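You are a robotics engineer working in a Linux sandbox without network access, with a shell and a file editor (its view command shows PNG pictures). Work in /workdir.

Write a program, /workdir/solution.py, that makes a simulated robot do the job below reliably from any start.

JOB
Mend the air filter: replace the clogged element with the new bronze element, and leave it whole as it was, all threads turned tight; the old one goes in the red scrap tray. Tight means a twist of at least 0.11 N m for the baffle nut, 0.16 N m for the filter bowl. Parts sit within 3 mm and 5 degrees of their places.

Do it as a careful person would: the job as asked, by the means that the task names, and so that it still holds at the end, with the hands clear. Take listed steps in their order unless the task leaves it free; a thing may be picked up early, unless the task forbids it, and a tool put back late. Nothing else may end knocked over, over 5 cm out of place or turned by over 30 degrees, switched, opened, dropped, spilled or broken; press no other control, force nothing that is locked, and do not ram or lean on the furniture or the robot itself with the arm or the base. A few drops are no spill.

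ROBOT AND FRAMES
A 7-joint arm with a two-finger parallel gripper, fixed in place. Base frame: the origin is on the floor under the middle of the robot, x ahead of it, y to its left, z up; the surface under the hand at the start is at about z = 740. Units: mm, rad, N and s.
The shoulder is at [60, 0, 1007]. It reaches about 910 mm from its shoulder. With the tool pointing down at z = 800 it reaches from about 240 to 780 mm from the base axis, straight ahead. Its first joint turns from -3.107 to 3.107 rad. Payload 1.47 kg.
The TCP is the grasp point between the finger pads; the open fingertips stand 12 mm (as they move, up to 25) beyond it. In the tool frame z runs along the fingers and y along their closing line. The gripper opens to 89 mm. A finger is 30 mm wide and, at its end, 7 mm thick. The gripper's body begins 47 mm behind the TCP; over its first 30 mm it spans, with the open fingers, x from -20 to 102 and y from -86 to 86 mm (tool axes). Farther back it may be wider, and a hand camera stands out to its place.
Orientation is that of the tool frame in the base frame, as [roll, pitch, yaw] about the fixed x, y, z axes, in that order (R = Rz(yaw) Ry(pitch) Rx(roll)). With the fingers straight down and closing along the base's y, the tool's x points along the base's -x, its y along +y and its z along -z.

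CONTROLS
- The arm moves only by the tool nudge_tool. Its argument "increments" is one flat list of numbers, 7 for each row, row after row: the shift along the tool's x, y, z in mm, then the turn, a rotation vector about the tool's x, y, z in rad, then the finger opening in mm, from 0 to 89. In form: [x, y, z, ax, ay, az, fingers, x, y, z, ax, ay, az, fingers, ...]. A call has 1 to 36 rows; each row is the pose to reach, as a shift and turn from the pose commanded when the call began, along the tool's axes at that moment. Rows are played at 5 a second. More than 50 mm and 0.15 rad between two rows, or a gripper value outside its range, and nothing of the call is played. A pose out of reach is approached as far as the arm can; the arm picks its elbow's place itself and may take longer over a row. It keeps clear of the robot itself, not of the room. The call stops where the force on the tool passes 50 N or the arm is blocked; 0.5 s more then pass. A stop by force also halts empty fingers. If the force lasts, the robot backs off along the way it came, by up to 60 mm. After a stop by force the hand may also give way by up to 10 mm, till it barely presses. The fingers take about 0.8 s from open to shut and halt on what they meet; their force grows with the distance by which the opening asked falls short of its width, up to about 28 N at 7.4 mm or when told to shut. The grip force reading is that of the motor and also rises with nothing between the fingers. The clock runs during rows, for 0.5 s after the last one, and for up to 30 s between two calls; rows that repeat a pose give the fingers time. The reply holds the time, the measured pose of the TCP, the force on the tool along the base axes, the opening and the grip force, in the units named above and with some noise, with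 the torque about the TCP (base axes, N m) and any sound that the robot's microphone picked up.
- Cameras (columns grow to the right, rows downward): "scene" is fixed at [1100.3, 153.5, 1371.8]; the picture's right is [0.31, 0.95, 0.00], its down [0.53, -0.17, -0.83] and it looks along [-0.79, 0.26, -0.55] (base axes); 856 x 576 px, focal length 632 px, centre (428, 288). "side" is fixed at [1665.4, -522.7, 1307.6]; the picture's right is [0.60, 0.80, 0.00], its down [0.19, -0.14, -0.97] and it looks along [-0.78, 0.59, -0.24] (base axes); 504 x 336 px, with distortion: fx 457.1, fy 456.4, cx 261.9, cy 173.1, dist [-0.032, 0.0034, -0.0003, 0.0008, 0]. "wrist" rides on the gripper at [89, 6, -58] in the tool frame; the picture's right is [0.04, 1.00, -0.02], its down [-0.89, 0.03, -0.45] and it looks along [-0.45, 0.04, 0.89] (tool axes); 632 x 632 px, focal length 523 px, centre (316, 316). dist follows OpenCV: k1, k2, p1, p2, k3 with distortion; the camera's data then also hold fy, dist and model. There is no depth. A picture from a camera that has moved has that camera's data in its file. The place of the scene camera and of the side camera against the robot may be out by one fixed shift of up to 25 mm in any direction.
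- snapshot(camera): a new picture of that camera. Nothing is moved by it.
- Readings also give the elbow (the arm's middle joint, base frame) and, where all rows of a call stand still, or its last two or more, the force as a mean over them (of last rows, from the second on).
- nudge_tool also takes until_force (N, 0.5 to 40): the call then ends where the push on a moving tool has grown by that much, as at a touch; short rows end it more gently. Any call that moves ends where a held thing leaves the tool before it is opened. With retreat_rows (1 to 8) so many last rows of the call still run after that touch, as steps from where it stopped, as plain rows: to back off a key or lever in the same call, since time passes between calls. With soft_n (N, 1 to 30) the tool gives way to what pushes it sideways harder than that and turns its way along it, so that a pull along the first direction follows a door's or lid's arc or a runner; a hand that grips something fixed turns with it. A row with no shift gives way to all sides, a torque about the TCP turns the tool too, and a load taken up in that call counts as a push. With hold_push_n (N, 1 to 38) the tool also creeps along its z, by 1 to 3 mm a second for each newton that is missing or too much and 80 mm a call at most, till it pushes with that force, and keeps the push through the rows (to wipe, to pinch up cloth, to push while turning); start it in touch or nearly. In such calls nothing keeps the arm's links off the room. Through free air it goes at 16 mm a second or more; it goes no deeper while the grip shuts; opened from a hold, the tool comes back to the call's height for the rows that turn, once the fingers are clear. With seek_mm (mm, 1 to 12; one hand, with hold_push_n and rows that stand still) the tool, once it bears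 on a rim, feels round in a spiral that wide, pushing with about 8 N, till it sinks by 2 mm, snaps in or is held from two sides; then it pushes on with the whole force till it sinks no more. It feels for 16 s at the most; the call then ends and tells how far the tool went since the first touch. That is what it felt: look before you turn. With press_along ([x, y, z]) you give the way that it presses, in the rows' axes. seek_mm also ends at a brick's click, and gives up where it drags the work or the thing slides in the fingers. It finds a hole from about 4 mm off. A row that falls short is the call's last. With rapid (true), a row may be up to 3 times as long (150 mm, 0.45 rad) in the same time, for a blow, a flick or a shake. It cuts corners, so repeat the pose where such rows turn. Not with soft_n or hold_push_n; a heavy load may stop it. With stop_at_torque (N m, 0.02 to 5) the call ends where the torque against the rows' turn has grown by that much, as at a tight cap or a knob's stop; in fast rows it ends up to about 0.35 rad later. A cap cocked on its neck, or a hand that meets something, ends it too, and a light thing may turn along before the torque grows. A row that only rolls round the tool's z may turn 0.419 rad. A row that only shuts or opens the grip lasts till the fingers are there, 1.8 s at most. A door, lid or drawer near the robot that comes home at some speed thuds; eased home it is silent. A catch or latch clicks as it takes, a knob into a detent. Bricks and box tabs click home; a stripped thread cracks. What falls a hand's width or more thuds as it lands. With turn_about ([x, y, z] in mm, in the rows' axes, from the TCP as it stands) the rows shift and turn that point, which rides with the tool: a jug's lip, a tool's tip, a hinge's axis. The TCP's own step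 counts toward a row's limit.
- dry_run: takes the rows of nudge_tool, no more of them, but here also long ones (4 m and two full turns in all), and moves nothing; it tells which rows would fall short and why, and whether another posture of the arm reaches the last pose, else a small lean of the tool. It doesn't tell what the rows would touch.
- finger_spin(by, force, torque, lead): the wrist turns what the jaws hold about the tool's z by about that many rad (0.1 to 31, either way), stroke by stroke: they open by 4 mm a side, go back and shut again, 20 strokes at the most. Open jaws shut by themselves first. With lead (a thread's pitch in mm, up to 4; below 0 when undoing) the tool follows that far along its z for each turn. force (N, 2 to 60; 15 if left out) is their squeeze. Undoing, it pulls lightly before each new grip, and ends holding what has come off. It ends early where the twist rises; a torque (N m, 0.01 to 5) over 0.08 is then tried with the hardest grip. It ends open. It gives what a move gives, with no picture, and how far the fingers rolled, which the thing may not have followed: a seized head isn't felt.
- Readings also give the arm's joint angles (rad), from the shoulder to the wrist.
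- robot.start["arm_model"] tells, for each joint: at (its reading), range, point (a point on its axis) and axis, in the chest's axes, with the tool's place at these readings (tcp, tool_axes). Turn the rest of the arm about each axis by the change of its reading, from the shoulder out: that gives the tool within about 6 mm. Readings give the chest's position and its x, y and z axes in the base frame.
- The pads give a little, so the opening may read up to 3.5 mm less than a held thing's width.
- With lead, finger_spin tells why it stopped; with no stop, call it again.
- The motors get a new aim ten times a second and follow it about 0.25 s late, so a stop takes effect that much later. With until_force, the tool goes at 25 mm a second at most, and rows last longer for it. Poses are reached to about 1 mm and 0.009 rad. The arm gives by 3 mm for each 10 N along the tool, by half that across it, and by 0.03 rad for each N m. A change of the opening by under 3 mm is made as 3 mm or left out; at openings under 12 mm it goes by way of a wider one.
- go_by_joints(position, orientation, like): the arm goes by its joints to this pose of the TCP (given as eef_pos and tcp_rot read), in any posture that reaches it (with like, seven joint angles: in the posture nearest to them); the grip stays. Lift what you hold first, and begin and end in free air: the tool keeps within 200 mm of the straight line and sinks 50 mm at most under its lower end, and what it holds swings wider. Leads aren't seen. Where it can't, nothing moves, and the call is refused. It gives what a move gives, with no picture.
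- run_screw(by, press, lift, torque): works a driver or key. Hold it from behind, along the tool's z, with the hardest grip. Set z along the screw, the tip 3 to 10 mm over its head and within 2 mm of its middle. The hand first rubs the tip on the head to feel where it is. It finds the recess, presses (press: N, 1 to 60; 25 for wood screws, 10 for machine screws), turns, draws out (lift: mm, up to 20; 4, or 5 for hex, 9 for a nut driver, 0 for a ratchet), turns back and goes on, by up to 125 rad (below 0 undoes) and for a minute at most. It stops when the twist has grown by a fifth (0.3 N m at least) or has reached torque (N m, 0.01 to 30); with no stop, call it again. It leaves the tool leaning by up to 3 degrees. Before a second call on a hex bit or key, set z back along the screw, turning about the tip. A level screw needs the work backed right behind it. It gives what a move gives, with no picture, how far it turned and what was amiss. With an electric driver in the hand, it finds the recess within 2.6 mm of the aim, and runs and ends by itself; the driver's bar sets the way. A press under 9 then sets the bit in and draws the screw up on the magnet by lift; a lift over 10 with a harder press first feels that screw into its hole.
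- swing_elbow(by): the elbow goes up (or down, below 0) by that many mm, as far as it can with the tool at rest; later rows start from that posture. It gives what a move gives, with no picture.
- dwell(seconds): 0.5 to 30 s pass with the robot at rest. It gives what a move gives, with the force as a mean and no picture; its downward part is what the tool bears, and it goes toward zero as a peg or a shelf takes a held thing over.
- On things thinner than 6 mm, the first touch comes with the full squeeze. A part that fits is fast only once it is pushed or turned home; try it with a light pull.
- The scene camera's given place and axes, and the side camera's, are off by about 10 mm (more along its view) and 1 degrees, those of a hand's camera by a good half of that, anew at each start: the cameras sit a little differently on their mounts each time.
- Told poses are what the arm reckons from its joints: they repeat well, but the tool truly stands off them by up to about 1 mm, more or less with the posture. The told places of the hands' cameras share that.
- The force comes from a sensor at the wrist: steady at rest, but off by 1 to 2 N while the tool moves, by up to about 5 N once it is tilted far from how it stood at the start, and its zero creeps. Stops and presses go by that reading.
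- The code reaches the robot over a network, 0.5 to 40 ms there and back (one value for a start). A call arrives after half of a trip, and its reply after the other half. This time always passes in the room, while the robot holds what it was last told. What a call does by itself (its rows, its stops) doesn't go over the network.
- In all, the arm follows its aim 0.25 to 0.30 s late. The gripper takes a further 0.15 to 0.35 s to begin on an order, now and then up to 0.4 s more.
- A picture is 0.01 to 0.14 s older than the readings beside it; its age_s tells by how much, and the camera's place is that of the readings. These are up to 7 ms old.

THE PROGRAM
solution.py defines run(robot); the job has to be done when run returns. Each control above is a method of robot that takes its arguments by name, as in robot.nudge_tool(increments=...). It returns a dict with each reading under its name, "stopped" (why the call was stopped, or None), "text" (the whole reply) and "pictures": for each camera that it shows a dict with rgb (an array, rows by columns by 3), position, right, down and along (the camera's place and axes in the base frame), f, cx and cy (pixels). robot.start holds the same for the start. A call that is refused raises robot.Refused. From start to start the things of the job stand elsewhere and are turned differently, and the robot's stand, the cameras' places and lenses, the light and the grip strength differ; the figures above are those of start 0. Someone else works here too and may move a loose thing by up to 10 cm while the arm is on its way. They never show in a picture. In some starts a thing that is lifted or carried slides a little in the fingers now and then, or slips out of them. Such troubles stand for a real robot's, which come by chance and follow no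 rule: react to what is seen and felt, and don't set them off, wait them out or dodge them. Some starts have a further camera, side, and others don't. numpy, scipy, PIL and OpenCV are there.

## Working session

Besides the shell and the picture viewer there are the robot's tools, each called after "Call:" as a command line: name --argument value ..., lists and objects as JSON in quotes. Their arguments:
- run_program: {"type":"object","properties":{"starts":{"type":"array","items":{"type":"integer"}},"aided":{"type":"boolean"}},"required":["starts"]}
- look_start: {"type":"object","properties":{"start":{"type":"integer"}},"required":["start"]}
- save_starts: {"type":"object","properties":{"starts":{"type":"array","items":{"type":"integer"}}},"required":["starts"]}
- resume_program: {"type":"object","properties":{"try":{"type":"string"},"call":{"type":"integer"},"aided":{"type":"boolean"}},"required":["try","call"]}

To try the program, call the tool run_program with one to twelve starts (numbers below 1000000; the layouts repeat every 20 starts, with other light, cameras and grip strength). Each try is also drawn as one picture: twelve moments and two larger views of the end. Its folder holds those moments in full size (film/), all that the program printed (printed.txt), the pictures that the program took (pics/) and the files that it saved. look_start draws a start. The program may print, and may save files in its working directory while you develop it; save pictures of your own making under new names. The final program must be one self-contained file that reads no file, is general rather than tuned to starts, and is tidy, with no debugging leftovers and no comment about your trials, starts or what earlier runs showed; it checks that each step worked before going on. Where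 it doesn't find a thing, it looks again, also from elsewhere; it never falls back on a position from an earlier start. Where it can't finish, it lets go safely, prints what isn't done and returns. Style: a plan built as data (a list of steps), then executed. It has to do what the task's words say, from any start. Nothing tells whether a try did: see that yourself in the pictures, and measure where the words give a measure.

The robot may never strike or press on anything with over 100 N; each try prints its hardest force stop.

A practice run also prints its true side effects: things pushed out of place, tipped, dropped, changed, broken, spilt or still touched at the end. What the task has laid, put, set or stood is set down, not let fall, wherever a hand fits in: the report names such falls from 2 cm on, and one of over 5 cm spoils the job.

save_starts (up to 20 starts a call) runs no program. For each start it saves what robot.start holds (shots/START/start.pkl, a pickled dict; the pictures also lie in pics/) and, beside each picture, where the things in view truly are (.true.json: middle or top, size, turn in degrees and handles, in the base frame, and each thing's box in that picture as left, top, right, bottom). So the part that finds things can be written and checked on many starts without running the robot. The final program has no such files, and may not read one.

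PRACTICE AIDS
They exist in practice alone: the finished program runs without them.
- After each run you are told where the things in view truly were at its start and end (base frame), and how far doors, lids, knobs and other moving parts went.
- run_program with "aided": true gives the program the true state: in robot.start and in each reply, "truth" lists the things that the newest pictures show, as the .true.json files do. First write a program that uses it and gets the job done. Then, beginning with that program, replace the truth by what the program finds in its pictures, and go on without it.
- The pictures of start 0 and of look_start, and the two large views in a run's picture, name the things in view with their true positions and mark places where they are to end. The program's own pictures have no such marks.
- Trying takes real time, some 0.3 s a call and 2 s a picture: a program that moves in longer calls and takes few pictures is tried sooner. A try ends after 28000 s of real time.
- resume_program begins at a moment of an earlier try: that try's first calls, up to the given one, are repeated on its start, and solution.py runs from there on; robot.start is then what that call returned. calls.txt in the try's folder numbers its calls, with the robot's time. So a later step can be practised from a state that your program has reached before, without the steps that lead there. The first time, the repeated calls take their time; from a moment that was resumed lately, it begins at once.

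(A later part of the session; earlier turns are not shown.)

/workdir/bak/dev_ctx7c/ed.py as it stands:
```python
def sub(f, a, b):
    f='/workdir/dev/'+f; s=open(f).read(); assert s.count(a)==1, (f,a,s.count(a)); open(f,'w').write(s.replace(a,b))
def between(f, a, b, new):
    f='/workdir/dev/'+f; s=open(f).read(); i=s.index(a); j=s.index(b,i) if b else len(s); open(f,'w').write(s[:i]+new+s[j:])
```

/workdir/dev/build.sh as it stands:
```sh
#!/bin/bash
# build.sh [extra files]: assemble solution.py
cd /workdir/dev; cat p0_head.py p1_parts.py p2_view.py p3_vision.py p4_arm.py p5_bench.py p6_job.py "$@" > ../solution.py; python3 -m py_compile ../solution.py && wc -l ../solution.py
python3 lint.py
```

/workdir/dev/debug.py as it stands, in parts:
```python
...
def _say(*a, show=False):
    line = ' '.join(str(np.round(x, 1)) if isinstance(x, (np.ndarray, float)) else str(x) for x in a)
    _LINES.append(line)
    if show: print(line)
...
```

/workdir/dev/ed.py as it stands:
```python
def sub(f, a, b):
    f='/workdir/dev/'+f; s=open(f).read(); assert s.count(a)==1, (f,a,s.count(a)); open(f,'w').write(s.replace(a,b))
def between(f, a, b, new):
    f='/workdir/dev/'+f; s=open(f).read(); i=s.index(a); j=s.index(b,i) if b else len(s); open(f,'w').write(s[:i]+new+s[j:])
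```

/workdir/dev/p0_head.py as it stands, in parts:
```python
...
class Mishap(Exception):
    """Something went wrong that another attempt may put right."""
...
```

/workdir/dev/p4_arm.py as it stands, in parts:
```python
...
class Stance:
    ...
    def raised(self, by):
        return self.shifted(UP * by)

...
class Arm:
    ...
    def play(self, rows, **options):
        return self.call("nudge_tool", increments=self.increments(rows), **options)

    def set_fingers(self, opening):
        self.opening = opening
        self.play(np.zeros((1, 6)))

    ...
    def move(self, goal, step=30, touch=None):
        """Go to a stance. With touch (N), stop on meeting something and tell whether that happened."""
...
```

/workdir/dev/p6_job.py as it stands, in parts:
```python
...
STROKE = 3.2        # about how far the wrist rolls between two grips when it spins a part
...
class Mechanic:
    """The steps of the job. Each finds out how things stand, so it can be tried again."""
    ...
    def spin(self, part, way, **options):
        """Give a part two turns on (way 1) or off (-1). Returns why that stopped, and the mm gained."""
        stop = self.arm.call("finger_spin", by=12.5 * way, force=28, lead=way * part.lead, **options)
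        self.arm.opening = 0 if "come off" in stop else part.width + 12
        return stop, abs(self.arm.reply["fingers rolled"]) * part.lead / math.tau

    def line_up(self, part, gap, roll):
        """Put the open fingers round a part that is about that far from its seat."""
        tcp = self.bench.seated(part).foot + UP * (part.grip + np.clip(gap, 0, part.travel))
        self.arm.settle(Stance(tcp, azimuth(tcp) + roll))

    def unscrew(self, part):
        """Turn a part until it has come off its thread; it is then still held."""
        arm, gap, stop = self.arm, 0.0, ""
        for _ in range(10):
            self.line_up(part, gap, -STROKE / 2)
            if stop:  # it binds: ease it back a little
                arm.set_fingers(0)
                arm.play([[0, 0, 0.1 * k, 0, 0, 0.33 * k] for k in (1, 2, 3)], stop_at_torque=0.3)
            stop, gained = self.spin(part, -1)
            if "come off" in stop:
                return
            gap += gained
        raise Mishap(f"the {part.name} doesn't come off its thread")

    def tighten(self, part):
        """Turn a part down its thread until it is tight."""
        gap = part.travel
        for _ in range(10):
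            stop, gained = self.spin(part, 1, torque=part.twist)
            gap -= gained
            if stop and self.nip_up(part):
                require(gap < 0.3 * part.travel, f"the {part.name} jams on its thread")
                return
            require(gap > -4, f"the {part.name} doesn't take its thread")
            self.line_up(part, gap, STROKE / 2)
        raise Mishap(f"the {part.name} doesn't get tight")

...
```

```bash
cd /workdir && cat dev/debug.py; cat dev/tr.sh; grep -n "finger_spin\|Trying" runs/046_start331/trace.txt | cut -c1-260 | head -30; echo; grep -n "finger_spin\|Trying" runs/061_start350/trace.txt | cut -c1-260 | head -40
```

```text
# ---------------- development hooks (not part of the final program) ----------------
import pickle as _pk, traceback as _tb, sys as _sys
_TRUTH, _LOG, _LINES, _REF, _POS = {}, [], [], {}, {}
_M = [None]
def _say(*a, show=False):
    line = ' '.join(str(np.round(x, 1)) if isinstance(x, (np.ndarray, float)) else str(x) for x in a)
    _LINES.append(line)
    if show: print(line)
def _foot(name):
    t = _TRUTH.get(name)
    return None if t is None else np.array([*t['centre'][:2], t['foot_top_z'][0]], float)
def _note(rep):
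    t = rep.get('truth')
    if t:
        for th in (t['things'] if isinstance(t, dict) else t): _TRUTH[th['name']] = th
_call = Arm.call
def _dcall(self, control, **kw):
    stop = _call(self, control, **kw); _note(self.reply); r = self.reply; m = _M[0]
    who = _who()
    extra = {k: v for k, v in kw.items() if k != 'increments'}
    _say(f"{r['time']:.1f}", control, '>'.join(who), extra or '', self.tcp - [0, 0, m.bench.z], 'w', r['grip_width'], r['grasp_force'], 'F', r['wrist_force'], 'Tz', r['wrist_torque'][2], 'j', self.joints[[0,1,2,4,5,6]], 'ln%.1f' % self.stance.lean, r.get('fingers rolled', ''), stop)
    if 'hold_push_n' in kw: _say('     ', ' | '.join(l for l in r['text'].split('\n') if not l.startswith(('time','eef','tcp','wrist_','joint','elbow','chest','grip_w','grasp_f','truth')))[:300])
    _watch(self, r)
    return stop
def _watch(self, rep):
    m = _M[0]; r = self.reply
    t = rep.get('truth') or []
    for t in (t['things'] if isinstance(t, dict) else t):
        n = t['name']; c = np.array(t.get('centre', t.get('top')), float)
        if m.grip and m.grip.part.name == n:
            _POS.pop(n, None)
            if 'pictures' not in rep or not rep['pictures']: continue
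            if not m.grip.stands: continue
            o = self.tool.T @ (c - self.tcp) - (m.grip.base - np.array([-math.sin(m.grip.lean), 0, math.cos(m.grip.lean)]) * m.grip.part.height / 2)
            _say('   in hand', n, o, 'tilt', t['tilt'], 't', r['time'], show=np.linalg.norm(o) > 3.5 or 2 < t['tilt'] < 178)
        elif rep.get('pictures'):
            if n in _POS and apart(c, _POS[n]) > 6: _say('MOVED', n, _POS[n], c, 'tilt', t.get('tilt'), 't', r['time'], 'tcp', self.tcp, show=True)
            _POS[n] = c
def _who(): return [f.name for f in _tb.extract_stack()[:-2] if f.name not in ('play', '_dplay', 'accomplish', 'call', 'run', '<module>', '<genexpr>', 'attempt', '_run', 'picture', '<listcomp>', 'wrapped', '_run_code', '_run_module_as_main', '_run_module_code', 'run_path', 'picture_from', 'sight_from', 'sight')][-3:]
def _picture(self, camera='wrist'):
        rep = self.robot.snapshot(camera=camera); _note(rep); r = self.reply; m = _M[0]; who = _who()
        pic = dict(rep['pictures'][camera]); pic['rgb'] = cv2.imencode('.jpg', pic['rgb'], [cv2.IMWRITE_JPEG_QUALITY, 98, cv2.IMWRITE_JPEG_SAMPLING_FACTOR, cv2.IMWRITE_JPEG_SAMPLING_FACTOR_444])[1]
        _LOG.append(dict(tag='>'.join(who), cam=camera, pic=pic, p=self.tcp, R=self.tool, w=r['grip_width'], known=dict(_TRUTH), time=r['time'], held=m.grip and m.grip.part.name))
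        _say('   picture', len(_LOG) - 1, camera, '>'.join(who))
        _watch(self, rep)
        return rep['pictures'][camera]
Arm.call = _dcall; Arm.picture = _picture
_fit = fit
def fit(part, sights, guess, *a, **k):
    pose = _fit(part, sights, guess, *a, **k); t = _TRUTH.get(part.name)
    _say('   fit', _who()[-2:], part.name, len(sights), pose.foot, 'tilt %.0f' % math.degrees(pose.tilt), 'score %.2f' % pose.score, int(pose.plausible) + int(pose.convincing), *(('err', pose.foot + pose.axis * part.height / 2 - t['centre'], t['tilt']) if t else ()))
    return pose
_run = run
def run(robot):
    _note(robot.start)
    init = Mechanic.__init__
    def wrapped(self, robot): init(self, robot); _M[0] = self
    Mechanic.__init__ = wrapped
    try: _run(robot)
    except Exception: print(_tb.format_exc()[-260:])
    finally:
        b = _M[0].bench
        if 'filter bowl' in _TRUTH and b.filter is not None:
            e = [e for e in _LOG if 'bronze element' in e['known']][0]['known']
            print('filter err', np.round(b.filter[:2] - e['filter bowl']['centre'][:2], 1), 'z err', round(b.z - e['bronze element']['foot_top_z'][0], 1), 'time', _M[0].arm.reply['time'], 'pics', len(_LOG))
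        open('trace.txt', 'w').write('\n'.join(_LINES))
        _pk.dump(dict(log=_LOG, T=b.z, F=None if b.filter is None else b.filter[:2], mount=b.mount, colour=b.colour, leaflet=b.leaflet, ground=b.ground, tray=b.tray), open('log.pkl', 'wb'))
#!/bin/bash
# tr.sh run from to
grep -n "" /workdir/runs/$1/trace.txt | sed -n "$2,$3p" | grep -v "settle>move\|travel>move" | sed 's/nudge_tool //; s/_run_module_as_main>//; s/; the commanded.*//; s/the force on the tool changed by as much as was asked/TOUCH/; s/until_force/uf/' | cut -c1-${4:-210}
74:127.8 finger_spin pick>unscrew>spin {'by': -12.5, 'force': 28, 'lead': -2.0} [295.  420.5 119.4] w 65.6 0.0 F [0.1, -0.4, -0.2] Tz 0.0 j [ 0.2  0.3  0.8 -0.3  0.8 -1.3] ln0.0 -12.5 
78:197.6 finger_spin pick>unscrew>spin {'by': -12.5, 'force': 28, 'lead': -2.0} [295.2 420.2 126.2] w 66.0 0.1 F [0.2, 0.0, 0.2] Tz 0.0 j [ 0.3  0.2  0.8 -0.2  0.9 -1.2] ln-0.0 -12.5 
81:267.9 finger_spin pick>unscrew>spin {'by': -12.5, 'force': 28, 'lead': -2.0} [295.8 419.9 125. ] w 66.0 0.1 F [0.3, -0.2, 0.2] Tz 0.0 j [ 0.3  0.2  0.8 -0.2  0.9 -1.2] ln-0.0 -12.5 
84:336.9 finger_spin pick>unscrew>spin {'by': -12.5, 'force': 28, 'lead': -2.0} [295.7 419.7 125. ] w 66.0 0.0 F [0.5, -0.7, 0.0] Tz 0.0 j [ 0.3  0.2  0.8 -0.2  0.8 -1.2] ln0.0 -12.5 
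87:410.3 finger_spin pick>unscrew>spin {'by': -12.5, 'force': 28, 'lead': -2.0} [295.3 420.1 124.1] w 66.0 0.1 F [0.4, -0.2, 0.3] Tz 0.0 j [ 0.3  0.2  0.8 -0.2  0.9 -1.1] ln-0.0 -9.2 
90:480.8 finger_spin pick>unscrew>spin {'by': -12.5, 'force': 28, 'lead': -2.0} [295.8 419.3 126. ] w 66.0 0.1 F [0.2, -0.6, 0.0] Tz 0.0 j [ 0.3  0.2  0.8 -0.2  0.9 -1.2] ln0.0 -12.5 
93:551.1 finger_spin pick>unscrew>spin {'by': -12.5, 'force': 28, 'lead': -2.0} [295.7 419.6 127.7] w 66.0 0.0 F [0.5, -1.0, -0.5] Tz 0.0 j [ 0.3  0.2  0.8 -0.2  0.9 -1.2] ln-0.0 -12.5 
96:626.3 finger_spin pick>unscrew>spin {'by': -12.5, 'force': 28, 'lead': -2.0} [295.3 419.8 124.6] w 66.4 0.1 F [0.9, -0.8, 0.1] Tz 0.0 j [ 0.3  0.2  0.8 -0.2  0.9 -1.4] ln-0.0 -9.9 
101:670.8 finger_spin pick>unscrew>spin {'by': -12.5, 'force': 28, 'lead': -2.0} [294.9 419.7 125.8] w 52.0 26.5 F [0.5, -0.7, -0.8] Tz 0.0 j [-0.2  0.6  1.3 -0.6  1.  -3. ] ln-0.0 -9.2 it has come off its thread and is still held
155:787.4 finger_spin pick>unscrew>spin {'by': -12.5, 'force': 28, 'lead': -1.25} [295.1 420.7 129.4] w 52.4 0.1 F [0.3, -0.8, 0.2] Tz 0.0 j [ 0.2  0.3  0.9 -0.2  0.9 -1.3] ln0.0 -12.5 
159:848.0 finger_spin pick>unscrew>spin {'by': -12.5, 'force': 28, 'lead': -1.25} [295.9 419.8 131.5] w 52.0 0.0 F [0.8, -0.6, -0.6] Tz 0.0 j [ 0.2  0.2  0.9 -0.3  0.9 -1.3] ln-0.0 -12.5 
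162:864.3 finger_spin pick>unscrew>spin {'by': -12.5, 'force': 28, 'lead': -1.25} [295.  420.5 137.5] w 35.2 27.1 F [0.4, -0.4, -0.7] Tz 0.0 j [-0.2  0.5  1.4 -0.6  1.  -3. ] ln-0.0 -5.1 it has come off its thread and is still held
398:1157.2 finger_spin _mtight>tighten>spin {'by': 12.5, 'force': 28, 'lead': 1.25, 'torque': 0.2} [294.9 419.7 131.6] w 52.0 0.0 F [0.8, -0.9, 0.2] Tz 0.0 j [ 0.6  0.2  0.5 -0.1  0.9  0.1] ln-0.0 12.5 
400:1205.2 finger_spin _mtight>tighten>spin {'by': 12.5, 'force': 28, 'lead': 1.25, 'torque': 0.2} [294.9 420.3 129.2] w 52.4 0.0 F [0.6, -0.7, -0.7] Tz 0.0 j [ 0.7  0.2  0.4 -0.1  0.8  1.5] ln0.0 12.5 
403:1255.2 finger_spin _mtight>tighten>spin {'by': 12.5, 'force': 28, 'lead': 1.25, 'torque': 0.2} [295.3 420.4 126.2] w 52.0 0.1 F [0.5, -0.7, 0.1] Tz 0.0 j [ 0.7  0.2  0.4 -0.1  0.8  1.6] ln0.0 12.5 
406:1275.0 finger_spin _mtight>tighten>spin {'by': 12.5, 'force': 28, 'lead': 1.25, 'torque': 0.2} [294.4 421.  125.9] w 51.6 0.1 F [0.5, -1.0, -0.4] Tz 0.0 j [ 0.4  0.2  0.6 -0.2  0.8 -1.2] ln0.0 0.2 the twist at the wrist rose to the torque asked for
460:1386.2 finger_spin _mtight>tighten>spin {'by': 12.5, 'force': 28, 'lead': 2.0, 'torque': 0.28} [295.  420.  116.9] w 65.2 0.0 F [0.8, -0.5, -0.4] Tz 0.0 j [ 0.5  0.2  0.5 -0.2  0.8  0.2] ln0.0 12.5 
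462:1406.6 finger_spin _mtight>tighten>spin {'by': 12.5, 'force': 28, 'lead': 2.0, 'torque': 0.28} [295.4 420.2 113.8] w 66.0 0.0 F [0.5, -0.5, -0.6] Tz 0.0 j [ 0.6  0.2  0.4 -0.1  0.8  0.8] ln0.0 2.9 the twist at the wrist rose to the torque asked for

82:135.8 finger_spin pick>unscrew>spin {'by': -12.5, 'force': 28, 'lead': -2.0} [476.8 256.2 124.5] w 50.8 28.0 F [-0.3, -0.1, -0.4] Tz 0.0 j [ 0.2  0.2  0.3 -0.1  0.9 -1.4] ln0.0 -12.5 it has come off its thread and is still held
101:223.6 finger_spin pick>unscrew>spin {'by': -12.5, 'force': 28, 'lead': -2.0} [476.2 255.7 120.8] w 65.2 0.1 F [-0.1, -0.2, 0.0] Tz 0.0 j [ 0.2  0.2  0.4 -0.1  0.8 -0.9] ln0.0 -9.1 
103:291.8 finger_spin pick>unscrew>spin {'by': -12.5, 'force': 28, 'lead': -2.0} [476.6 256.2 125.1] w 64.4 0.1 F [0.0, -0.2, 0.4] Tz -0.0 j [ 0.2  0.2  0.4 -0.1  0.8 -1.2] ln0.0 -12.5 
107:361.5 finger_spin pick>unscrew>spin {'by': -12.5, 'force': 28, 'lead': -2.0} [476.2 256.9 125.5] w 64.1 0.1 F [-0.3, -0.1, 0.1] Tz -0.0 j [-0.2  0.2  0.7 -0.2  0.9 -1.2] ln0.0 -12.5 
110:432.0 finger_spin pick>unscrew>spin {'by': -12.5, 'force': 28, 'lead': -2.0} [476.5 256.8 126. ] w 64.1 0.0 F [-0.3, -0.1, 0.1] Tz 0.0 j [-0.2  0.3  0.8 -0.2  0.9 -1.3] ln0.0 -12.5 
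113:501.0 finger_spin pick>unscrew>spin {'by': -12.5, 'force': 28, 'lead': -2.0} [476.7 255.6 126.8] w 64.1 0.1 F [-0.5, -0.2, 0.5] Tz -0.0 j [ 0.   0.2  0.5 -0.2  0.9 -1.3] ln-0.0 -12.5 
117:571.1 finger_spin pick>unscrew>spin {'by': -12.5, 'force': 28, 'lead': -2.0} [475.9 257.2 126.9] w 64.1 0.0 F [-0.2, -0.2, 0.5] Tz 0.0 j [-0.2  0.3  0.8 -0.2  0.9 -1.2] ln-0.0 -12.5 
120:640.7 finger_spin pick>unscrew>spin {'by': -12.5, 'force': 28, 'lead': -2.0} [476.1 256.6 128.2] w 64.4 0.0 F [-0.1, -0.1, 0.1] Tz 0.0 j [ 0.   0.2  0.5 -0.1  0.8 -1.2] ln0.0 -12.5 
123:710.1 finger_spin pick>unscrew>spin {'by': -12.5, 'force': 28, 'lead': -2.0} [476.1 256.8 126.6] w 64.4 0.0 F [-0.3, 0.1, 0.3] Tz 0.0 j [ 0.1  0.2  0.5 -0.1  0.8 -1.2] ln0.0 -12.5 
126:779.2 finger_spin pick>unscrew>spin {'by': -12.5, 'force': 28, 'lead': -2.0} [476.3 256.9 126.5] w 64.4 0.0 F [-0.6, -0.3, 0.0] Tz -0.0 j [ 0.1  0.2  0.4 -0.1  0.9 -1.2] ln-0.0 -12.5 
130:850.6 finger_spin pick>unscrew>spin {'by': -12.5, 'force': 28, 'lead': -2.0} [476.8 255.6 126.8] w 64.1 0.1 F [-0.3, -0.3, 0.1] Tz -0.0 j [-0.2  0.3  0.8 -0.2  0.9 -1.3] ln0.0 -12.5 
151:949.5 finger_spin pick>unscrew>spin {'by': -12.5, 'force': 28, 'lead': -2.0} [476.  256.3 118.1] w 88.9 0.1 F [-0.6, -0.1, 0.2] Tz 0.0 j [-0.2  0.3  0.8 -0.3  0.9 -1.3] ln-0.0 -9.2 
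156:968.0 finger_spin pick>unscrew>spin {'by': -12.5, 'force': 28, 'lead': -2.0} [476.2 256.  123.9] w 51.1 27.9 F [-0.3, 0.0, -0.8] Tz 0.0 j [-0.6  0.5  1.3 -0.6  1.  -3. ] ln-0.0 -5.1 it has come off its thread and is still held
196:1070.0 finger_spin pick>unscrew>spin {'by': -12.5, 'force': 28, 'lead': -1.25} [476.5 257.1 128.8] w 51.8 0.0 F [-0.5, -0.2, 0.1] Tz -0.0 j [-0.2  0.3  0.8 -0.2  0.9 -1.3] ln0.0 -12.5 
199:1131.0 finger_spin pick>unscrew>spin {'by': -12.5, 'force': 28, 'lead': -1.25} [476.1 256.5 131.5] w 51.5 0.0 F [-0.2, -0.3, 0.2] Tz -0.0 j [ 0.   0.2  0.5 -0.2  0.9 -1.3] ln-0.0 -12.5 
202:1191.8 finger_spin pick>unscrew>spin {'by': -12.5, 'force': 28, 'lead': -1.25} [476.4 256.4 133.4] w 51.8 0.0 F [-0.4, -0.3, 0.1] Tz -0.0 j [ 0.1  0.2  0.4 -0.1  0.9 -1.3] ln0.0 -12.5 
205:1208.6 finger_spin pick>unscrew>spin {'by': -12.5, 'force': 28, 'lead': -1.25} [475.6 256.  140.6] w 35.3 27.1 F [-0.4, -0.3, -0.3] Tz -0.0 j [-0.7  0.6  1.3 -0.6  1.  -3. ] ln-0.0 -5.1 it has come off its thread and is still held
366:1431.6 finger_spin mount>tighten>spin {'by': 12.5, 'force': 28, 'lead': 1.25, 'torque': 0.2} [476.1 256.1 131.4] w 52.6 0.1 F [-0.5, -0.6, 0.2] Tz -0.0 j [ 0.3  0.2  0.3 -0.   0.9  0.1] ln-0.0 12.5 
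369:1480.6 finger_spin mount>tighten>spin {'by': 12.5, 'force': 28, 'lead': 1.25, 'torque': 0.2} [476.4 256.5 129.5] w 51.8 0.0 F [-0.2, -0.6, -0.1] Tz -0.0 j [ 0.4  0.2  0.1 -0.   0.9  1.5] ln0.0 12.5 
374:1534.2 finger_spin mount>tighten>spin {'by': 12.5, 'force': 28, 'lead': 1.25, 'torque': 0.2} [476.8 256.6 126.9] w 52.6 0.0 F [-0.5, -0.6, 0.3] Tz -0.0 j [ 0.4  0.2  0.1 -0.   0.9  1.5] ln0.0 12.5 
378:1554.4 finger_spin mount>tighten>spin {'by': 12.5, 'force': 28, 'lead': 1.25, 'torque': 0.2} [476.4 255.8 126.6] w 53.3 0.1 F [-0.3, -0.5, 0.2] Tz -0.0 j [ 0.2  0.2  0.4 -0.1  0.9 -1.2] ln-0.0 0.2 the twist at the wrist rose to the torque asked for
508:1720.3 finger_spin mount>tighten>spin {'by': 12.5, 'force': 28, 'lead': 2.0, 'torque': 0.28} [475.8 256.6 116.9] w 64.8 0.0 F [-0.2, -0.3, 0.3] Tz -0.0 j [ 0.3  0.2  0.3 -0.1  0.8  0.1] ln0.0 12.5 
512:1743.0 finger_spin mount>tighten>spin {'by': 12.5, 'force': 28, 'lead': 2.0, 'torque': 0.28} [476.6 256.6 114.5] w 64.4 0.0 F [-0.1, -1.0, 0.2] Tz -0.0 j [ 0.3  0.2  0.2 -0.1  0.8  0.7] ln0.0 3.1 the twist at the wrist rose to the torque asked for
```

```bash
cd /workdir/dev && python3 - <<'E'
from ed import *
sub('p6_job.py', '''            self.line_up(part, gap, -STROKE / 2)
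            if stop:''', '''            self.line_up(part, gap, -STROKE / 2)
            if gap > part.travel and self.comes_away():
                return
            if stop:''')
sub('p6_job.py', '''    def tighten(self, part):
''', '''    def comes_away(self):
        """Grip what is between the fingers, and tell whether it follows a light pull."""
        arm, stance = self.arm, self.arm.stance
        arm.set_fingers(0)
        fast = arm.move(stance.raised(8), step=1, touch=5)
        if fast:
            arm.move(stance)
        return not fast

    def tighten(self, part):
''')
E
cat > pull.py <<'E'

def _unscrew(self, part):
    arm, gap, stop = self.arm, 0.0, ""
    for _ in range(10):
        self.line_up(part, gap, -STROKE / 2)
        free = self.comes_away()
        _say('pull test', part.name, gap, free, show=True)
        if free:
            return
        if stop:
            arm.set_fingers(0)
            arm.play([[0, 0, 0.1 * k, 0, 0, 0.33 * k] for k in (1, 2, 3)], stop_at_torque=0.3)
        stop, gained = self.spin(part, -1)
        gap += gained
        if "come off" in stop:
            arm.move(arm.stance.raised(-12), step=1, touch=3)
            arm.set_fingers(part.width + 12)
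            stop = ""
    raise Mishap("no")
Mechanic.unscrew = _unscrew
E
./build.sh debug.py pull.py
```

```text
1448 ../solution.py
```

Call:
run_program --starts '[331,350,341]' --aided true

```text
start 331: the program ran to its end; ended at 1433 s after 473 calls; force stops 0; side effects: none; picture: runs/062_start331/film.png
truly, at the start (base frame, mm): bronze element middle [654.0, 233.0, 762.0], turned 105.0 degrees; baffle nut middle [296.0, 420.0, 850.0], turned 158.0 degrees; filter bowl middle [296.0, 420.0, 844.0], turned -119.0 degrees; clogged element middle [296.0, 420.0, 820.0], turned -6.0 degrees; red scrap tray top [551.0, 482.0, 745.0], turned 170.0 degrees
truly, at the end (base frame, mm): bronze element middle [296.0, 420.0, 820.0], turned 144.0 degrees; baffle nut middle [296.0, 420.0, 848.0], turned 89.0 degrees; filter bowl middle [296.0, 420.0, 842.0], turned -39.0 degrees; clogged element middle [551.0, 481.0, 766.0], turned -11.0 degrees; red scrap tray top [551.0, 482.0, 745.0], turned 170.0 degrees; scrap tray middle [551.0, 482.0, 756.0], turned 170.0 degrees; filter leaflet middle [445.0, 712.0, 874.0], turned 5.0 degrees; blue hose plug middle [916.0, 432.0, 749.0], turned 43.0 degrees
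pull test filter bowl 0.0 False
pull test filter bowl 4.0 False
pull test filter bowl 5.6 False
pull test filter bowl 9.6 False
pull test filter bowl 12.5 False
pull test filter bowl 14.1 False
pull test filter bowl 18.1 False
pull test filter bowl 19.7 False
pull test filter bowl 22.7 False
pull test filter bowl 26.1 True
pull test baffle nut 0.0 False
pull test baffle nut 2.5 False
pull test baffle nut 5.0 False
pull test baffle nut 6.0 False
pull test baffle nut 7.0 False
pull test baffle nut 8.0 False
pull test baffle nut 9.0 True
Trying to unscrew the baffle nut and lay it aside: the fingers missed the baffle nut.
MOVED bronze element [654. 233. 762.] [296. 420. 820.] tilt 0 t 1011.1 tcp [294.6 419.6 905.7]
   in hand baffle nut [-0.8 -0.1 -3.5] tilt 180 t 1011.1
MOVED clogged element [296. 420. 820.] [551. 481. 766.] tilt 0 t 1011.1 tcp [294.6 419.6 905.7]
Trying to screw the baffle nut on tight: the baffle nut doesn't go on.
Trying to free the hand: the baffle nut doesn't come free.
   in hand baffle nut [ 2.2  0.6 -3.3] tilt 179 t 1027.2
Trying to screw the baffle nut on tight: the arm stopped: stopped in row 4: the held thing left the tool; the commanded pose is now the measured one.
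The filter is mended.
filter err [-1.2  0.1] z err 0.0 time 1432.6 pics 51

start 350: the program ran to its end; ended at 1420 s after 487 calls; force stops 0; side effects: none; picture: runs/062_start350/film.png
truly, at the start (base frame, mm): bronze element middle [667.0, 9.0, 763.0], turned -137.0 degrees; baffle nut middle [476.0, 257.0, 849.0], turned -36.0 degrees; filter bowl middle [476.0, 257.0, 845.0], turned -102.0 degrees; clogged element middle [476.0, 257.0, 821.0], turned -36.0 degrees; red scrap tray top [641.0, 149.0, 746.0], turned 25.0 degrees
truly, at the end (base frame, mm): bronze element middle [477.0, 257.0, 821.0], turned -72.0 degrees; baffle nut middle [476.0, 257.0, 849.0], turned -71.0 degrees; filter bowl middle [476.0, 257.0, 844.0], turned 104.0 degrees; clogged element middle [642.0, 148.0, 767.0], turned -42.0 degrees; red scrap tray top [641.0, 149.0, 746.0], turned 25.0 degrees; scrap tray middle [641.0, 149.0, 757.0], turned 25.0 degrees; filter leaflet middle [780.0, 381.0, 875.0], turned -27.0 degrees
pull test filter bowl 0.0 False
pull test filter bowl 3.8 True
   in hand filter bowl [-1.1 -0.3  3.7] tilt 0 t 168.8
pull test baffle nut 0.0 False
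pull test baffle nut 2.5 False
pull test baffle nut 5.0 False
pull test baffle nut 7.5 False
pull test baffle nut 8.3 False
pull test baffle nut 9.2 False
pull test baffle nut 10.9 False
pull test baffle nut 11.8 False
pull test baffle nut 12.6 False
pull test baffle nut 13.5 False
Trying to unscrew the baffle nut and lay it aside: no.
pull test baffle nut 0.0 False
pull test baffle nut 1.0 False
pull test baffle nut 2.0 False
pull test baffle nut 3.0 False
pull test baffle nut 4.0 False
pull test baffle nut 6.4 False
pull test baffle nut 7.7 False
pull test baffle nut 7.7 False
pull test baffle nut 7.7 False
pull test baffle nut 7.7 False
Trying to unscrew the baffle nut and lay it aside: no.
MOVED baffle nut [476. 257. 857.] [453.  57. 749.] tilt 0 t 915.9 tcp [503.4 273.1 957.5]
   in hand filter bowl [-0.  -0.7  6.1] tilt 0 t 1320.5
The filter is mended.
filter err [ 0.5 -0.4] z err 0.4 time 1420.5 pics 47

start 341: the program ran to its end; ended at 947 s after 329 calls; force stops 0; side effects: none; picture: runs/062_start341/film.png
truly, at the start (base frame, mm): bronze element middle [260.0, 496.0, 766.0], turned 6.0 degrees; baffle nut middle [108.0, 443.0, 855.0], turned -107.0 degrees; filter bowl middle [108.0, 443.0, 847.0], turned -3.0 degrees; clogged element middle [108.0, 443.0, 824.0], turned -3.0 degrees; red scrap tray top [313.0, 372.0, 749.0], turned -91.0 degrees
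truly, at the end (base frame, mm): bronze element middle [108.0, 443.0, 824.0], turned 0.0 degrees; baffle nut middle [108.0, 443.0, 852.0], turned -94.0 degrees; filter bowl middle [108.0, 443.0, 847.0], turned -161.0 degrees; clogged element middle [312.0, 371.0, 770.0], turned -42.0 degrees; red scrap tray top [313.0, 372.0, 749.0], turned -91.0 degrees; scrap tray middle [313.0, 372.0, 760.0], turned -91.0 degrees; filter leaflet middle [344.0, 734.0, 878.0], turned -14.0 degrees
pull test filter bowl 0.0 False
pull test filter bowl 4.0 False
pull test filter bowl 5.4 False
pull test filter bowl 8.1 True
pull test baffle nut 0.0 False
pull test baffle nut 2.5 False
pull test baffle nut 5.0 False
pull test baffle nut 5.8 True
The filter is mended.
filter err [0.2 0.4] z err 0.7 time 947.4 pics 42
```

```bash
cd /workdir && grep -n "finger_spin\|pull test\|comes_away" runs/062_start331/trace.txt | sed 's/nudge_tool //; s/; the commanded.*//; s/the force on the tool changed by as much as was asked/TOUCH/; s/until_force/uf/; s/ j \[.*\] ln/ ln/' | cut -c1-230 | head -90
```

```text
76:82.0 _unscrew>comes_away>set_fingers  [295.4 419.7 114.5] w 52.4 27.0 F [0.3, -0.3, 0.2] Tz 0.0 ln0.0  
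77:83.2 _unscrew>comes_away>move {'uf': 5} [295.4 419.7 114.5] w 52.4 26.5 F [0.2, -0.6, 0.0] Tz 0.0 ln0.0  stopped in row 4: TOUCH
78:84.2 _unscrew>comes_away>move  [295.4 419.7 114.5] w 52.4 27.4 F [0.4, -0.3, 0.0] Tz 0.0 ln0.0  
79:pull test filter bowl 0.0 False
80:134.5 finger_spin pick>_unscrew>spin {'by': -12.5, 'force': 28, 'lead': -2.0} [294.6 419.8 123.7] w 52.4 26.6 F [0.4, -0.2, -0.8] Tz 0.0 ln-0.0 -12.5 it has come off its thread and is still held
85:145.9 _unscrew>comes_away>set_fingers  [294.6 420.2 118.6] w 52.4 26.4 F [-0.1, -0.6, 0.3] Tz 0.0 ln-0.0  
86:147.2 _unscrew>comes_away>move {'uf': 5} [294.8 420.6 119. ] w 52.4 26.5 F [0.1, -0.4, 0.5] Tz 0.0 ln-0.0  stopped in row 4: TOUCH
87:148.2 _unscrew>comes_away>move  [294.6 420.2 118.9] w 52.4 26.9 F [1.2, 1.2, 1.0] Tz 0.0 ln-0.0  
88:pull test filter bowl 4.0 False
89:158.0 finger_spin pick>_unscrew>spin {'by': -12.5, 'force': 28, 'lead': -2.0} [295.2 421.  124.8] w 52.4 26.4 F [0.4, 0.0, -0.7] Tz 0.0 ln0.0 -5.1 it has come off its thread and is still held
95:173.4 _unscrew>comes_away>set_fingers  [295.3 420.1 119.8] w 51.1 27.4 F [0.1, -0.3, 0.2] Tz 0.0 ln-0.0  
96:174.7 _unscrew>comes_away>move {'uf': 5} [295.3 420.1 119.8] w 51.1 26.6 F [0.0, -0.6, 0.1] Tz 0.0 ln-0.0  stopped in row 4: TOUCH
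97:175.7 _unscrew>comes_away>move  [295.2 420.3 119.8] w 51.1 26.7 F [1.5, -2.6, -0.1] Tz 0.0 ln0.0  
98:pull test filter bowl 5.6 False
99:238.8 finger_spin pick>_unscrew>spin {'by': -12.5, 'force': 28, 'lead': -2.0} [295.1 420.3 127.9] w 64.3 0.1 F [0.1, 0.0, 0.3] Tz 0.0 ln-0.0 -12.5 
102:247.0 _unscrew>comes_away>set_fingers  [294.6 420.3 119.4] w 51.6 26.0 F [0.3, -0.6, 0.2] Tz 0.0 ln0.0  
103:248.4 _unscrew>comes_away>move {'uf': 5} [294.7 420.4 119.5] w 51.6 26.2 F [0.1, -0.4, 0.0] Tz 0.0 ln0.0  stopped in row 4: TOUCH
104:249.4 _unscrew>comes_away>move  [294.6 420.3 119.4] w 51.6 26.7 F [0.2, -0.2, 0.0] Tz 0.0 ln0.0  
105:pull test filter bowl 9.6 False
106:284.5 finger_spin pick>_unscrew>spin {'by': -12.5, 'force': 28, 'lead': -2.0} [294.6 420.2 127.1] w 51.6 26.5 F [-0.3, -0.8, -0.5] Tz 0.0 ln0.0 -9.2 it has come off its thread and is still held
112:300.0 _unscrew>comes_away>set_fingers  [295.3 420.1 119.4] w 52.4 26.4 F [-0.1, -0.5, 0.1] Tz 0.0 ln0.0  
113:301.2 _unscrew>comes_away>move {'uf': 5} [295.3 420.1 119.4] w 52.4 26.4 F [-0.1, -0.5, -0.1] Tz 0.0 ln0.0  stopped in row 4: TOUCH
114:302.2 _unscrew>comes_away>move  [295.4 420.3 119.5] w 52.4 27.0 F [0.2, 0.1, 0.2] Tz 0.0 ln0.0  
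115:pull test filter bowl 12.5 False
116:311.8 finger_spin pick>_unscrew>spin {'by': -12.5, 'force': 28, 'lead': -2.0} [296.  420.2 125.7] w 52.4 26.8 F [0.2, -0.6, -0.6] Tz 0.0 ln0.0 -5.1 it has come off its thread and is still held
121:326.4 _unscrew>comes_away>set_fingers  [294.3 420.3 119. ] w 51.6 26.6 F [0.3, -0.5, 0.5] Tz 0.0 ln0.0  
122:327.7 _unscrew>comes_away>move {'uf': 5} [294.3 420.3 119. ] w 51.6 26.2 F [0.5, -0.5, 0.5] Tz 0.0 ln0.0  stopped in row 4: TOUCH
123:328.6 _unscrew>comes_away>move  [294.3 420.2 119. ] w 51.6 26.3 F [1.8, 1.7, 0.4] Tz 0.0 ln0.0  
124:pull test filter bowl 14.1 False
125:391.8 finger_spin pick>_unscrew>spin {'by': -12.5, 'force': 28, 'lead': -2.0} [296.  419.8 127.4] w 64.3 0.0 F [0.3, -0.4, 0.1] Tz 0.0 ln-0.0 -12.5 
128:399.7 _unscrew>comes_away>set_fingers  [295.1 420.3 118.8] w 52.0 26.9 F [0.4, -1.0, 0.1] Tz 0.0 ln0.0  
129:401.0 _unscrew>comes_away>move {'uf': 5} [295.1 420.3 118.8] w 52.0 26.0 F [0.4, -0.6, 0.3] Tz 0.0 ln0.0  stopped in row 4: TOUCH
130:402.0 _unscrew>comes_away>move  [295.1 420.3 118.8] w 52.0 26.7 F [0.5, -0.6, 0.4] Tz 0.0 ln0.0  
131:pull test filter bowl 18.1 False
132:411.6 finger_spin pick>_unscrew>spin {'by': -12.5, 'force': 28, 'lead': -2.0} [295.9 419.8 125.5] w 52.0 26.4 F [0.6, -0.7, -0.6] Tz 0.0 ln0.0 -5.1 it has come off its thread and is still held
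137:426.1 _unscrew>comes_away>set_fingers  [295.  420.  119.4] w 51.1 26.7 F [0.2, -0.5, 0.3] Tz 0.0 ln0.0  
138:427.2 _unscrew>comes_away>move {'uf': 5} [295.  420.  119.4] w 51.1 26.9 F [0.2, -0.5, 0.0] Tz 0.0 ln0.0  stopped in row 3: TOUCH
139:428.1 _unscrew>comes_away>move  [295.  420.  119.4] w 51.1 27.2 F [1.6, 1.5, -0.2] Tz 0.0 ln0.0  
140:pull test filter bowl 19.7 False
141:471.4 finger_spin pick>_unscrew>spin {'by': -12.5, 'force': 28, 'lead': -2.0} [295.5 420.1 127.5] w 50.8 27.7 F [0.2, -0.5, -1.0] Tz 0.0 ln0.0 -9.3 it has come off its thread and is still held
148:487.3 _unscrew>comes_away>set_fingers  [294.9 420.4 118.7] w 52.0 26.5 F [0.5, -0.9, -0.4] Tz 0.0 ln-0.0  
149:488.6 _unscrew>comes_away>move {'uf': 5} [294.9 420.4 118.7] w 52.0 26.3 F [0.4, -0.9, -0.4] Tz 0.0 ln-0.0  stopped in row 3: TOUCH
150:489.5 _unscrew>comes_away>move  [294.7 420.4 118.7] w 52.0 26.6 F [0.9, 2.8, -0.3] Tz 0.0 ln0.0  
151:pull test filter bowl 22.7 False
152:558.6 finger_spin pick>_unscrew>spin {'by': -12.5, 'force': 28, 'lead': -2.0} [295.1 420.5 125.2] w 66.0 0.0 F [0.4, -0.6, -0.1] Tz 0.0 ln0.0 -10.7 
155:565.8 _unscrew>comes_away>set_fingers  [295.3 420.8 119.6] w 51.6 26.6 F [0.6, -0.8, 2.1] Tz 0.0 ln0.0  
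156:568.4 _unscrew>comes_away>move {'uf': 5} [295.5 421.  127.1] w 51.6 26.9 F [0.5, -0.8, -1.1] Tz 0.0 ln0.0  
157:pull test filter bowl 26.1 True
205:616.8 _unscrew>comes_away>set_fingers  [294.8 420.1 126.2] w 34.8 26.1 F [0.8, -0.5, -0.3] Tz 0.0 ln0.0  
206:618.0 _unscrew>comes_away>move {'uf': 5} [294.8 420.1 126.2] w 34.8 26.7 F [0.5, -0.9, -0.4] Tz 0.0 ln0.0  stopped in row 4: TOUCH
207:619.0 _unscrew>comes_away>move  [294.8 420.1 126.2] w 34.8 25.9 F [2.2, 1.5, -0.6] Tz 0.0 ln-0.0  
208:pull test baffle nut 0.0 False
209:673.0 finger_spin pick>_unscrew>spin {'by': -12.5, 'force': 28, 'lead': -1.25} [294.7 420.7 129.4] w 52.4 0.0 F [0.7, -0.9, -0.1] Tz 0.0 ln-0.0 -12.5 
212:680.7 _unscrew>comes_away>set_fingers  [294.6 420.4 128.5] w 34.8 27.1 F [0.8, -0.7, -0.5] Tz 0.0 ln-0.0  
213:681.9 _unscrew>comes_away>move {'uf': 5} [294.6 420.4 128.5] w 34.8 26.5 F [0.7, -0.5, -0.5] Tz 0.0 ln-0.0  stopped in row 3: TOUCH
214:682.9 _unscrew>comes_away>move  [294.6 420.4 128.5] w 34.8 27.2 F [2.2, 1.7, -0.3] Tz 0.0 ln-0.0  
215:pull test baffle nut 2.5 False
216:737.5 finger_spin pick>_unscrew>spin {'by': -12.5, 'force': 28, 'lead': -1.25} [295.6 420.3 131.3] w 52.4 0.0 F [0.6, -0.6, 0.2] Tz 0.0 ln0.0 -12.5 
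221:747.4 _unscrew>comes_away>set_fingers  [294.5 420.6 131.6] w 34.8 26.3 F [0.9, -0.9, 0.1] Tz 0.0 ln-0.0  
222:748.8 _unscrew>comes_away>move {'uf': 5} [294.5 420.7 131.6] w 34.8 26.7 F [0.8, -0.3, -0.1] Tz 0.0 ln0.0  stopped in row 4: TOUCH
223:749.8 _unscrew>comes_away>move  [294.3 420.7 131.6] w 34.8 26.0 F [0.0, -0.6, 0.4] Tz 0.0 ln0.0  
224:pull test baffle nut 5.0 False
225:759.4 finger_spin pick>_unscrew>spin {'by': -12.5, 'force': 28, 'lead': -1.25} [295.  421.3 138.3] w 34.0 25.1 F [0.8, -0.8, -0.4] Tz 0.0 ln0.0 -5.1 it has come off its thread and is still held
230:774.5 _unscrew>comes_away>set_fingers  [295.3 419.9 131.7] w 35.2 26.4 F [0.0, -0.8, -0.1] Tz 0.0 ln-0.0  
231:775.8 _unscrew>comes_away>move {'uf': 5} [295.4 420.1 132. ] w 35.2 26.7 F [0.3, -0.7, 0.0] Tz 0.0 ln-0.0  stopped in row 4: TOUCH
232:776.8 _unscrew>comes_away>move  [295.4 419.8 131.8] w 35.2 27.1 F [0.4, -0.3, 0.2] Tz 0.0 ln-0.0  
233:pull test baffle nut 6.0 False
234:786.8 finger_spin pick>_unscrew>spin {'by': -12.5, 'force': 28, 'lead': -1.25} [294.9 419.4 137.6] w 35.2 26.3 F [0.7, -0.4, -0.3] Tz 0.0 ln-0.0 -5.1 it has come off its thread and is still held
239:801.0 _unscrew>comes_away>set_fingers  [295.  420.2 132.8] w 35.2 26.5 F [0.5, -0.2, 0.0] Tz 0.0 ln-0.0  
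240:802.2 _unscrew>comes_away>move {'uf': 5} [295.  420.2 132.8] w 35.2 26.8 F [0.5, -0.7, 0.1] Tz 0.0 ln-0.0  stopped in row 3: TOUCH
241:803.2 _unscrew>comes_away>move  [294.9 419.9 132.8] w 35.2 27.1 F [0.6, -0.2, 0.4] Tz 0.0 ln-0.0  
242:pull test baffle nut 7.0 False
243:812.8 finger_spin pick>_unscrew>spin {'by': -12.5, 'force': 28, 'lead': -1.25} [294.7 420.4 139. ] w 35.2 26.6 F [0.5, -0.8, -1.0] Tz 0.0 ln0.0 -5.1 it has come off its thread and is still held
248:827.2 _unscrew>comes_away>set_fingers  [294.8 420.3 133.9] w 34.0 26.0 F [0.8, -0.5, 0.0] Tz 0.0 ln0.0  
249:828.5 _unscrew>comes_away>move {'uf': 5} [294.8 420.4 134.1] w 34.0 26.6 F [0.7, -0.8, 0.0] Tz 0.0 ln0.0  stopped in row 4: TOUCH
250:829.5 _unscrew>comes_away>move  [294.7 420.1 133.9] w 34.0 26.8 F [0.2, -0.7, 1.3] Tz 0.0 ln0.0  
251:pull test baffle nut 8.0 False
252:839.1 finger_spin pick>_unscrew>spin {'by': -12.5, 'force': 28, 'lead': -1.25} [294.9 420.9 140.6] w 34.0 26.6 F [0.5, -0.8, -0.3] Tz 0.0 ln0.0 -5.1 it has come off its thread and is still held
257:852.9 _unscrew>comes_away>set_fingers  [294.4 420.5 135.3] w 0.0 21.0 F [0.4, -0.6, 2.4] Tz 0.0 ln0.0  
258:855.1 _unscrew>comes_away>move {'uf': 5} [295.1 419.3 140.8] w 0.0 19.6 F [0.7, -0.4, -0.2] Tz 0.0 ln0.0  
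259:pull test baffle nut 9.0 True
501:1149.6 finger_spin mount>tighten>spin {'by': 12.5, 'force': 28, 'lead': 1.25, 'torque': 0.2} [295.2 420.6 131.7] w 51.6 0.1 F [0.5, -0.8, 0.1] Tz 0.0 ln0.0 12.5 
503:1197.6 finger_spin mount>tighten>spin {'by': 12.5, 'force': 28, 'lead': 1.25, 'torque': 0.2} [295.2 420.2 128.4] w 52.4 0.0 F [0.9, -0.9, -0.3] Tz 0.0 ln0.0 12.5 
506:1247.8 finger_spin mount>tighten>spin {'by': 12.5, 'force': 28, 'lead': 1.25, 'torque': 0.2} [295.2 419.7 126.3] w 51.6 0.0 F [0.9, -0.3, -0.4] Tz 0.0 ln-0.0 12.5 
509:1267.5 finger_spin mount>tighten>spin {'by': 12.5, 'force': 28, 'lead': 1.25, 'torque': 0.2} [294.6 420.8 126.1] w 51.6 0.1 F [0.8, -0.8, -0.1] Tz 0.0 ln0.0 0.2 the twist at the wrist rose to the torque asked for
569:1383.2 finger_spin mount>tighten>spin {'by': 12.5, 'force': 28, 'lead': 2.0, 'torque': 0.28} [295.5 420.2 116.4] w 64.3 0.0 F [0.9, -0.8, -0.2] Tz 0.0 ln0.0 12.5 
571:1403.4 finger_spin mount>tighten>spin {'by': 12.5, 'force': 28, 'lead': 2.0, 'torque': 0.28} [295.  420.1 114.5] w 64.3 0.1 F [1.2, -0.5, -0.2] Tz 0.0 ln-0.0 2.9 the twist at the wrist rose to the torque asked for
```

```bash
cd /workdir && cat dev/mkresume.py; grep -n "finger_spin" runs/061_start350/calls.txt | head -6 | cut -c1-200; grep -n "finger_spin" runs/046_start331/calls.txt | head -4 | cut -c1-200; sed -n 82,104p runs/061_start350/trace.txt | sed 's/nudge_tool //; s/; the commanded.*//; s/the force on the tool changed by as much as was asked/TOUCH/; s/until_force/uf/; s/ j \[.*\] ln/ ln/' | cut -c1-200
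```

```text
# mkresume.py RUN first_step_index [time]: writes dev/res.py, a harness that restores the bench and runs the plan from a step on
from view import *
import base64, pickle
d=load(f'/workdir/runs/{sys.argv[1]}/log.pkl'); b=bench_of(d); t=float(sys.argv[3])
S=[sight_of(d,i) for i,e in enumerate(d['log']) if e['tag'].endswith('survey')][-7:]
housing=fit_housing(S,b.filter)
known=[e for e in d['log'] if e['time']<=t][-1]['known']
places={n:[*known[n]['centre'][:2],d['T']+(PARTS[n].seat if apart(known[n]['centre'],b.filter)<5 else 0)] for n in PARTS if n in known}
st={k:np.asarray(v).round(5).tolist() for k,v in dict(filter=b.filter,colour=b.colour,mount=b.mount,leaflet=b.leaflet,ground=b.ground,tray=b.tray,housing=housing).items()}
open('/workdir/dev/res.py','w').write(f'''
def _restore(self):
    b = self.bench; b.z = {float(b.z)}
    for k, v in {st}.items(): setattr(b, k, np.array(v))
    b.places = {{p: Pose(np.array({ {k:[float(x) for x in v] for k,v in places.items()} }[p.name]), UP) for p in (BOWL, NUT, OLD, NEW)}}
PLAN[:{sys.argv[2]}] = [Step('restore', _restore)]
''')
59:59 135.8 s finger_spin
74:74 223.6 s finger_spin
76:76 291.8 s finger_spin
80:80 361.5 s finger_spin
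83:83 432.0 s finger_spin
86:86 501.0 s finger_spin
48:48 127.8 s finger_spin
52:52 197.6 s finger_spin
55:55 267.9 s finger_spin
58:58 336.9 s finger_spin
135.8 finger_spin pick>unscrew>spin {'by': -12.5, 'force': 28, 'lead': -2.0} [476.8 256.2 124.5] w 50.8 28.0 F [-0.3, -0.1, -0.4] Tz 0.0 ln0.0 -12.5 it has come off its thread and is still held
138.3 pick>lift>move {'uf': 15} [476.7 255.9 166.9] w 40.3 0.0 F [-0.1, -0.3, 0.0] Tz 0.0 ln0.0  stopped in row 11: the held thing left the tool
139.5 withdraw>let_go>set_fingers  [476.6 255.9 166.9] w 60.5 0.1 F [-0.3, -0.5, 0.2] Tz -0.0 ln0.0  
141.2 withdraw>let_go>move  [476.7 255.7 237.2] w 60.5 0.1 F [-0.3, -0.1, 0.2] Tz -0.0 ln0.0  
144.4 locate>travel>move  [502.3 271.7 236.8] w 88.9 0.1 F [-0.3, -0.5, 0.1] Tz 0.0 ln0.0  
145.3 travel>settle>move  [502.  271.2 215.3] w 88.9 0.1 F [-0.2, -0.4, 0.4] Tz 0.0 ln0.0  
   picture 11 wrist set_aside>locate
   fit ['take_stock', 'refit'] bronze element 1 [669.8   3.9 742.4] tilt 0 score 0.00 0 err [ 2.8 -5.1  0.4] 0
   fit ['best_of', 'fit_standing'] bronze element 1 [388.7 197.9 742.4] tilt 0 score 0.38 0 err [-278.3  188.9    0.4] 0
   fit ['best_of', 'fit_standing'] bronze element 1 [390.2 199.1 742.4] tilt 0 score 0.36 0 err [-276.8  190.1    0.4] 0
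   fit ['best_of', 'refit'] filter bowl 1 [468.  250.1 742.4] tilt 0 score 0.43 1 err [ -8.   -6.9 -53.6] 0
   fit ['refit', 'fit_standing'] filter bowl 1 [475.9 256.2 795.3] tilt 0 score 0.93 2 err [-0.1 -0.8 -0.7] 0
147.6 pick>travel>move  [476.7 256.5 215.3] w 74.9 0.1 F [-0.2, 0.0, 0.1] Tz 0.0 ln0.0  
148.7 travel>settle>move  [476.3 256.5 184.2] w 74.9 0.0 F [0.2, -0.1, 0.3] Tz 0.0 ln-0.0  
149.7 pick>settle>move  [476.7 256.6 164.2] w 74.9 0.2 F [-0.2, 0.0, 0.3] Tz 0.0 ln-0.0  
152.4 set_aside>pick>move {'uf': 6} [476.6 255.7 114.7] w 74.9 0.0 F [-0.1, -0.2, 0.6] Tz 0.0 ln-0.0  
153.3 pick>settle>move  [476.6 257.4 114.8] w 74.9 0.1 F [-0.5, -0.5, 0.4] Tz 0.0 ln0.0  
154.3 pick>settle>move  [476.5 255.8 114.5] w 74.9 0.2 F [0.1, -0.2, 0.5] Tz 0.0 ln0.0  
157.4 line_up>settle>move  [476.6 256.7 114.7] w 74.9 0.0 F [-0.2, -0.3, 0.3] Tz -0.0 ln-0.0  
223.6 finger_spin pick>unscrew>spin {'by': -12.5, 'force': 28, 'lead': -2.0} [476.2 255.7 120.8] w 65.2 0.1 F [-0.1, -0.2, 0.0] Tz 0.0 ln0.0 -9.1 
228.6 line_up>settle>move  [476.7 256.1 117.4] w 65.2 0.0 F [-0.3, -0.2, 0.3] Tz -0.0 ln-0.0  
291.8 finger_spin pick>unscrew>spin {'by': -12.5, 'force': 28, 'lead': -2.0} [476.6 256.2 125.1] w 64.4 0.1 F [0.0, -0.2, 0.4] Tz -0.0 ln0.0 -12.5 
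296.9 line_up>settle>move  [476.2 256.  119.4] w 64.4 0.1 F [-0.2, -0.1, 0.1] Tz -0.0 ln-0.0  
```

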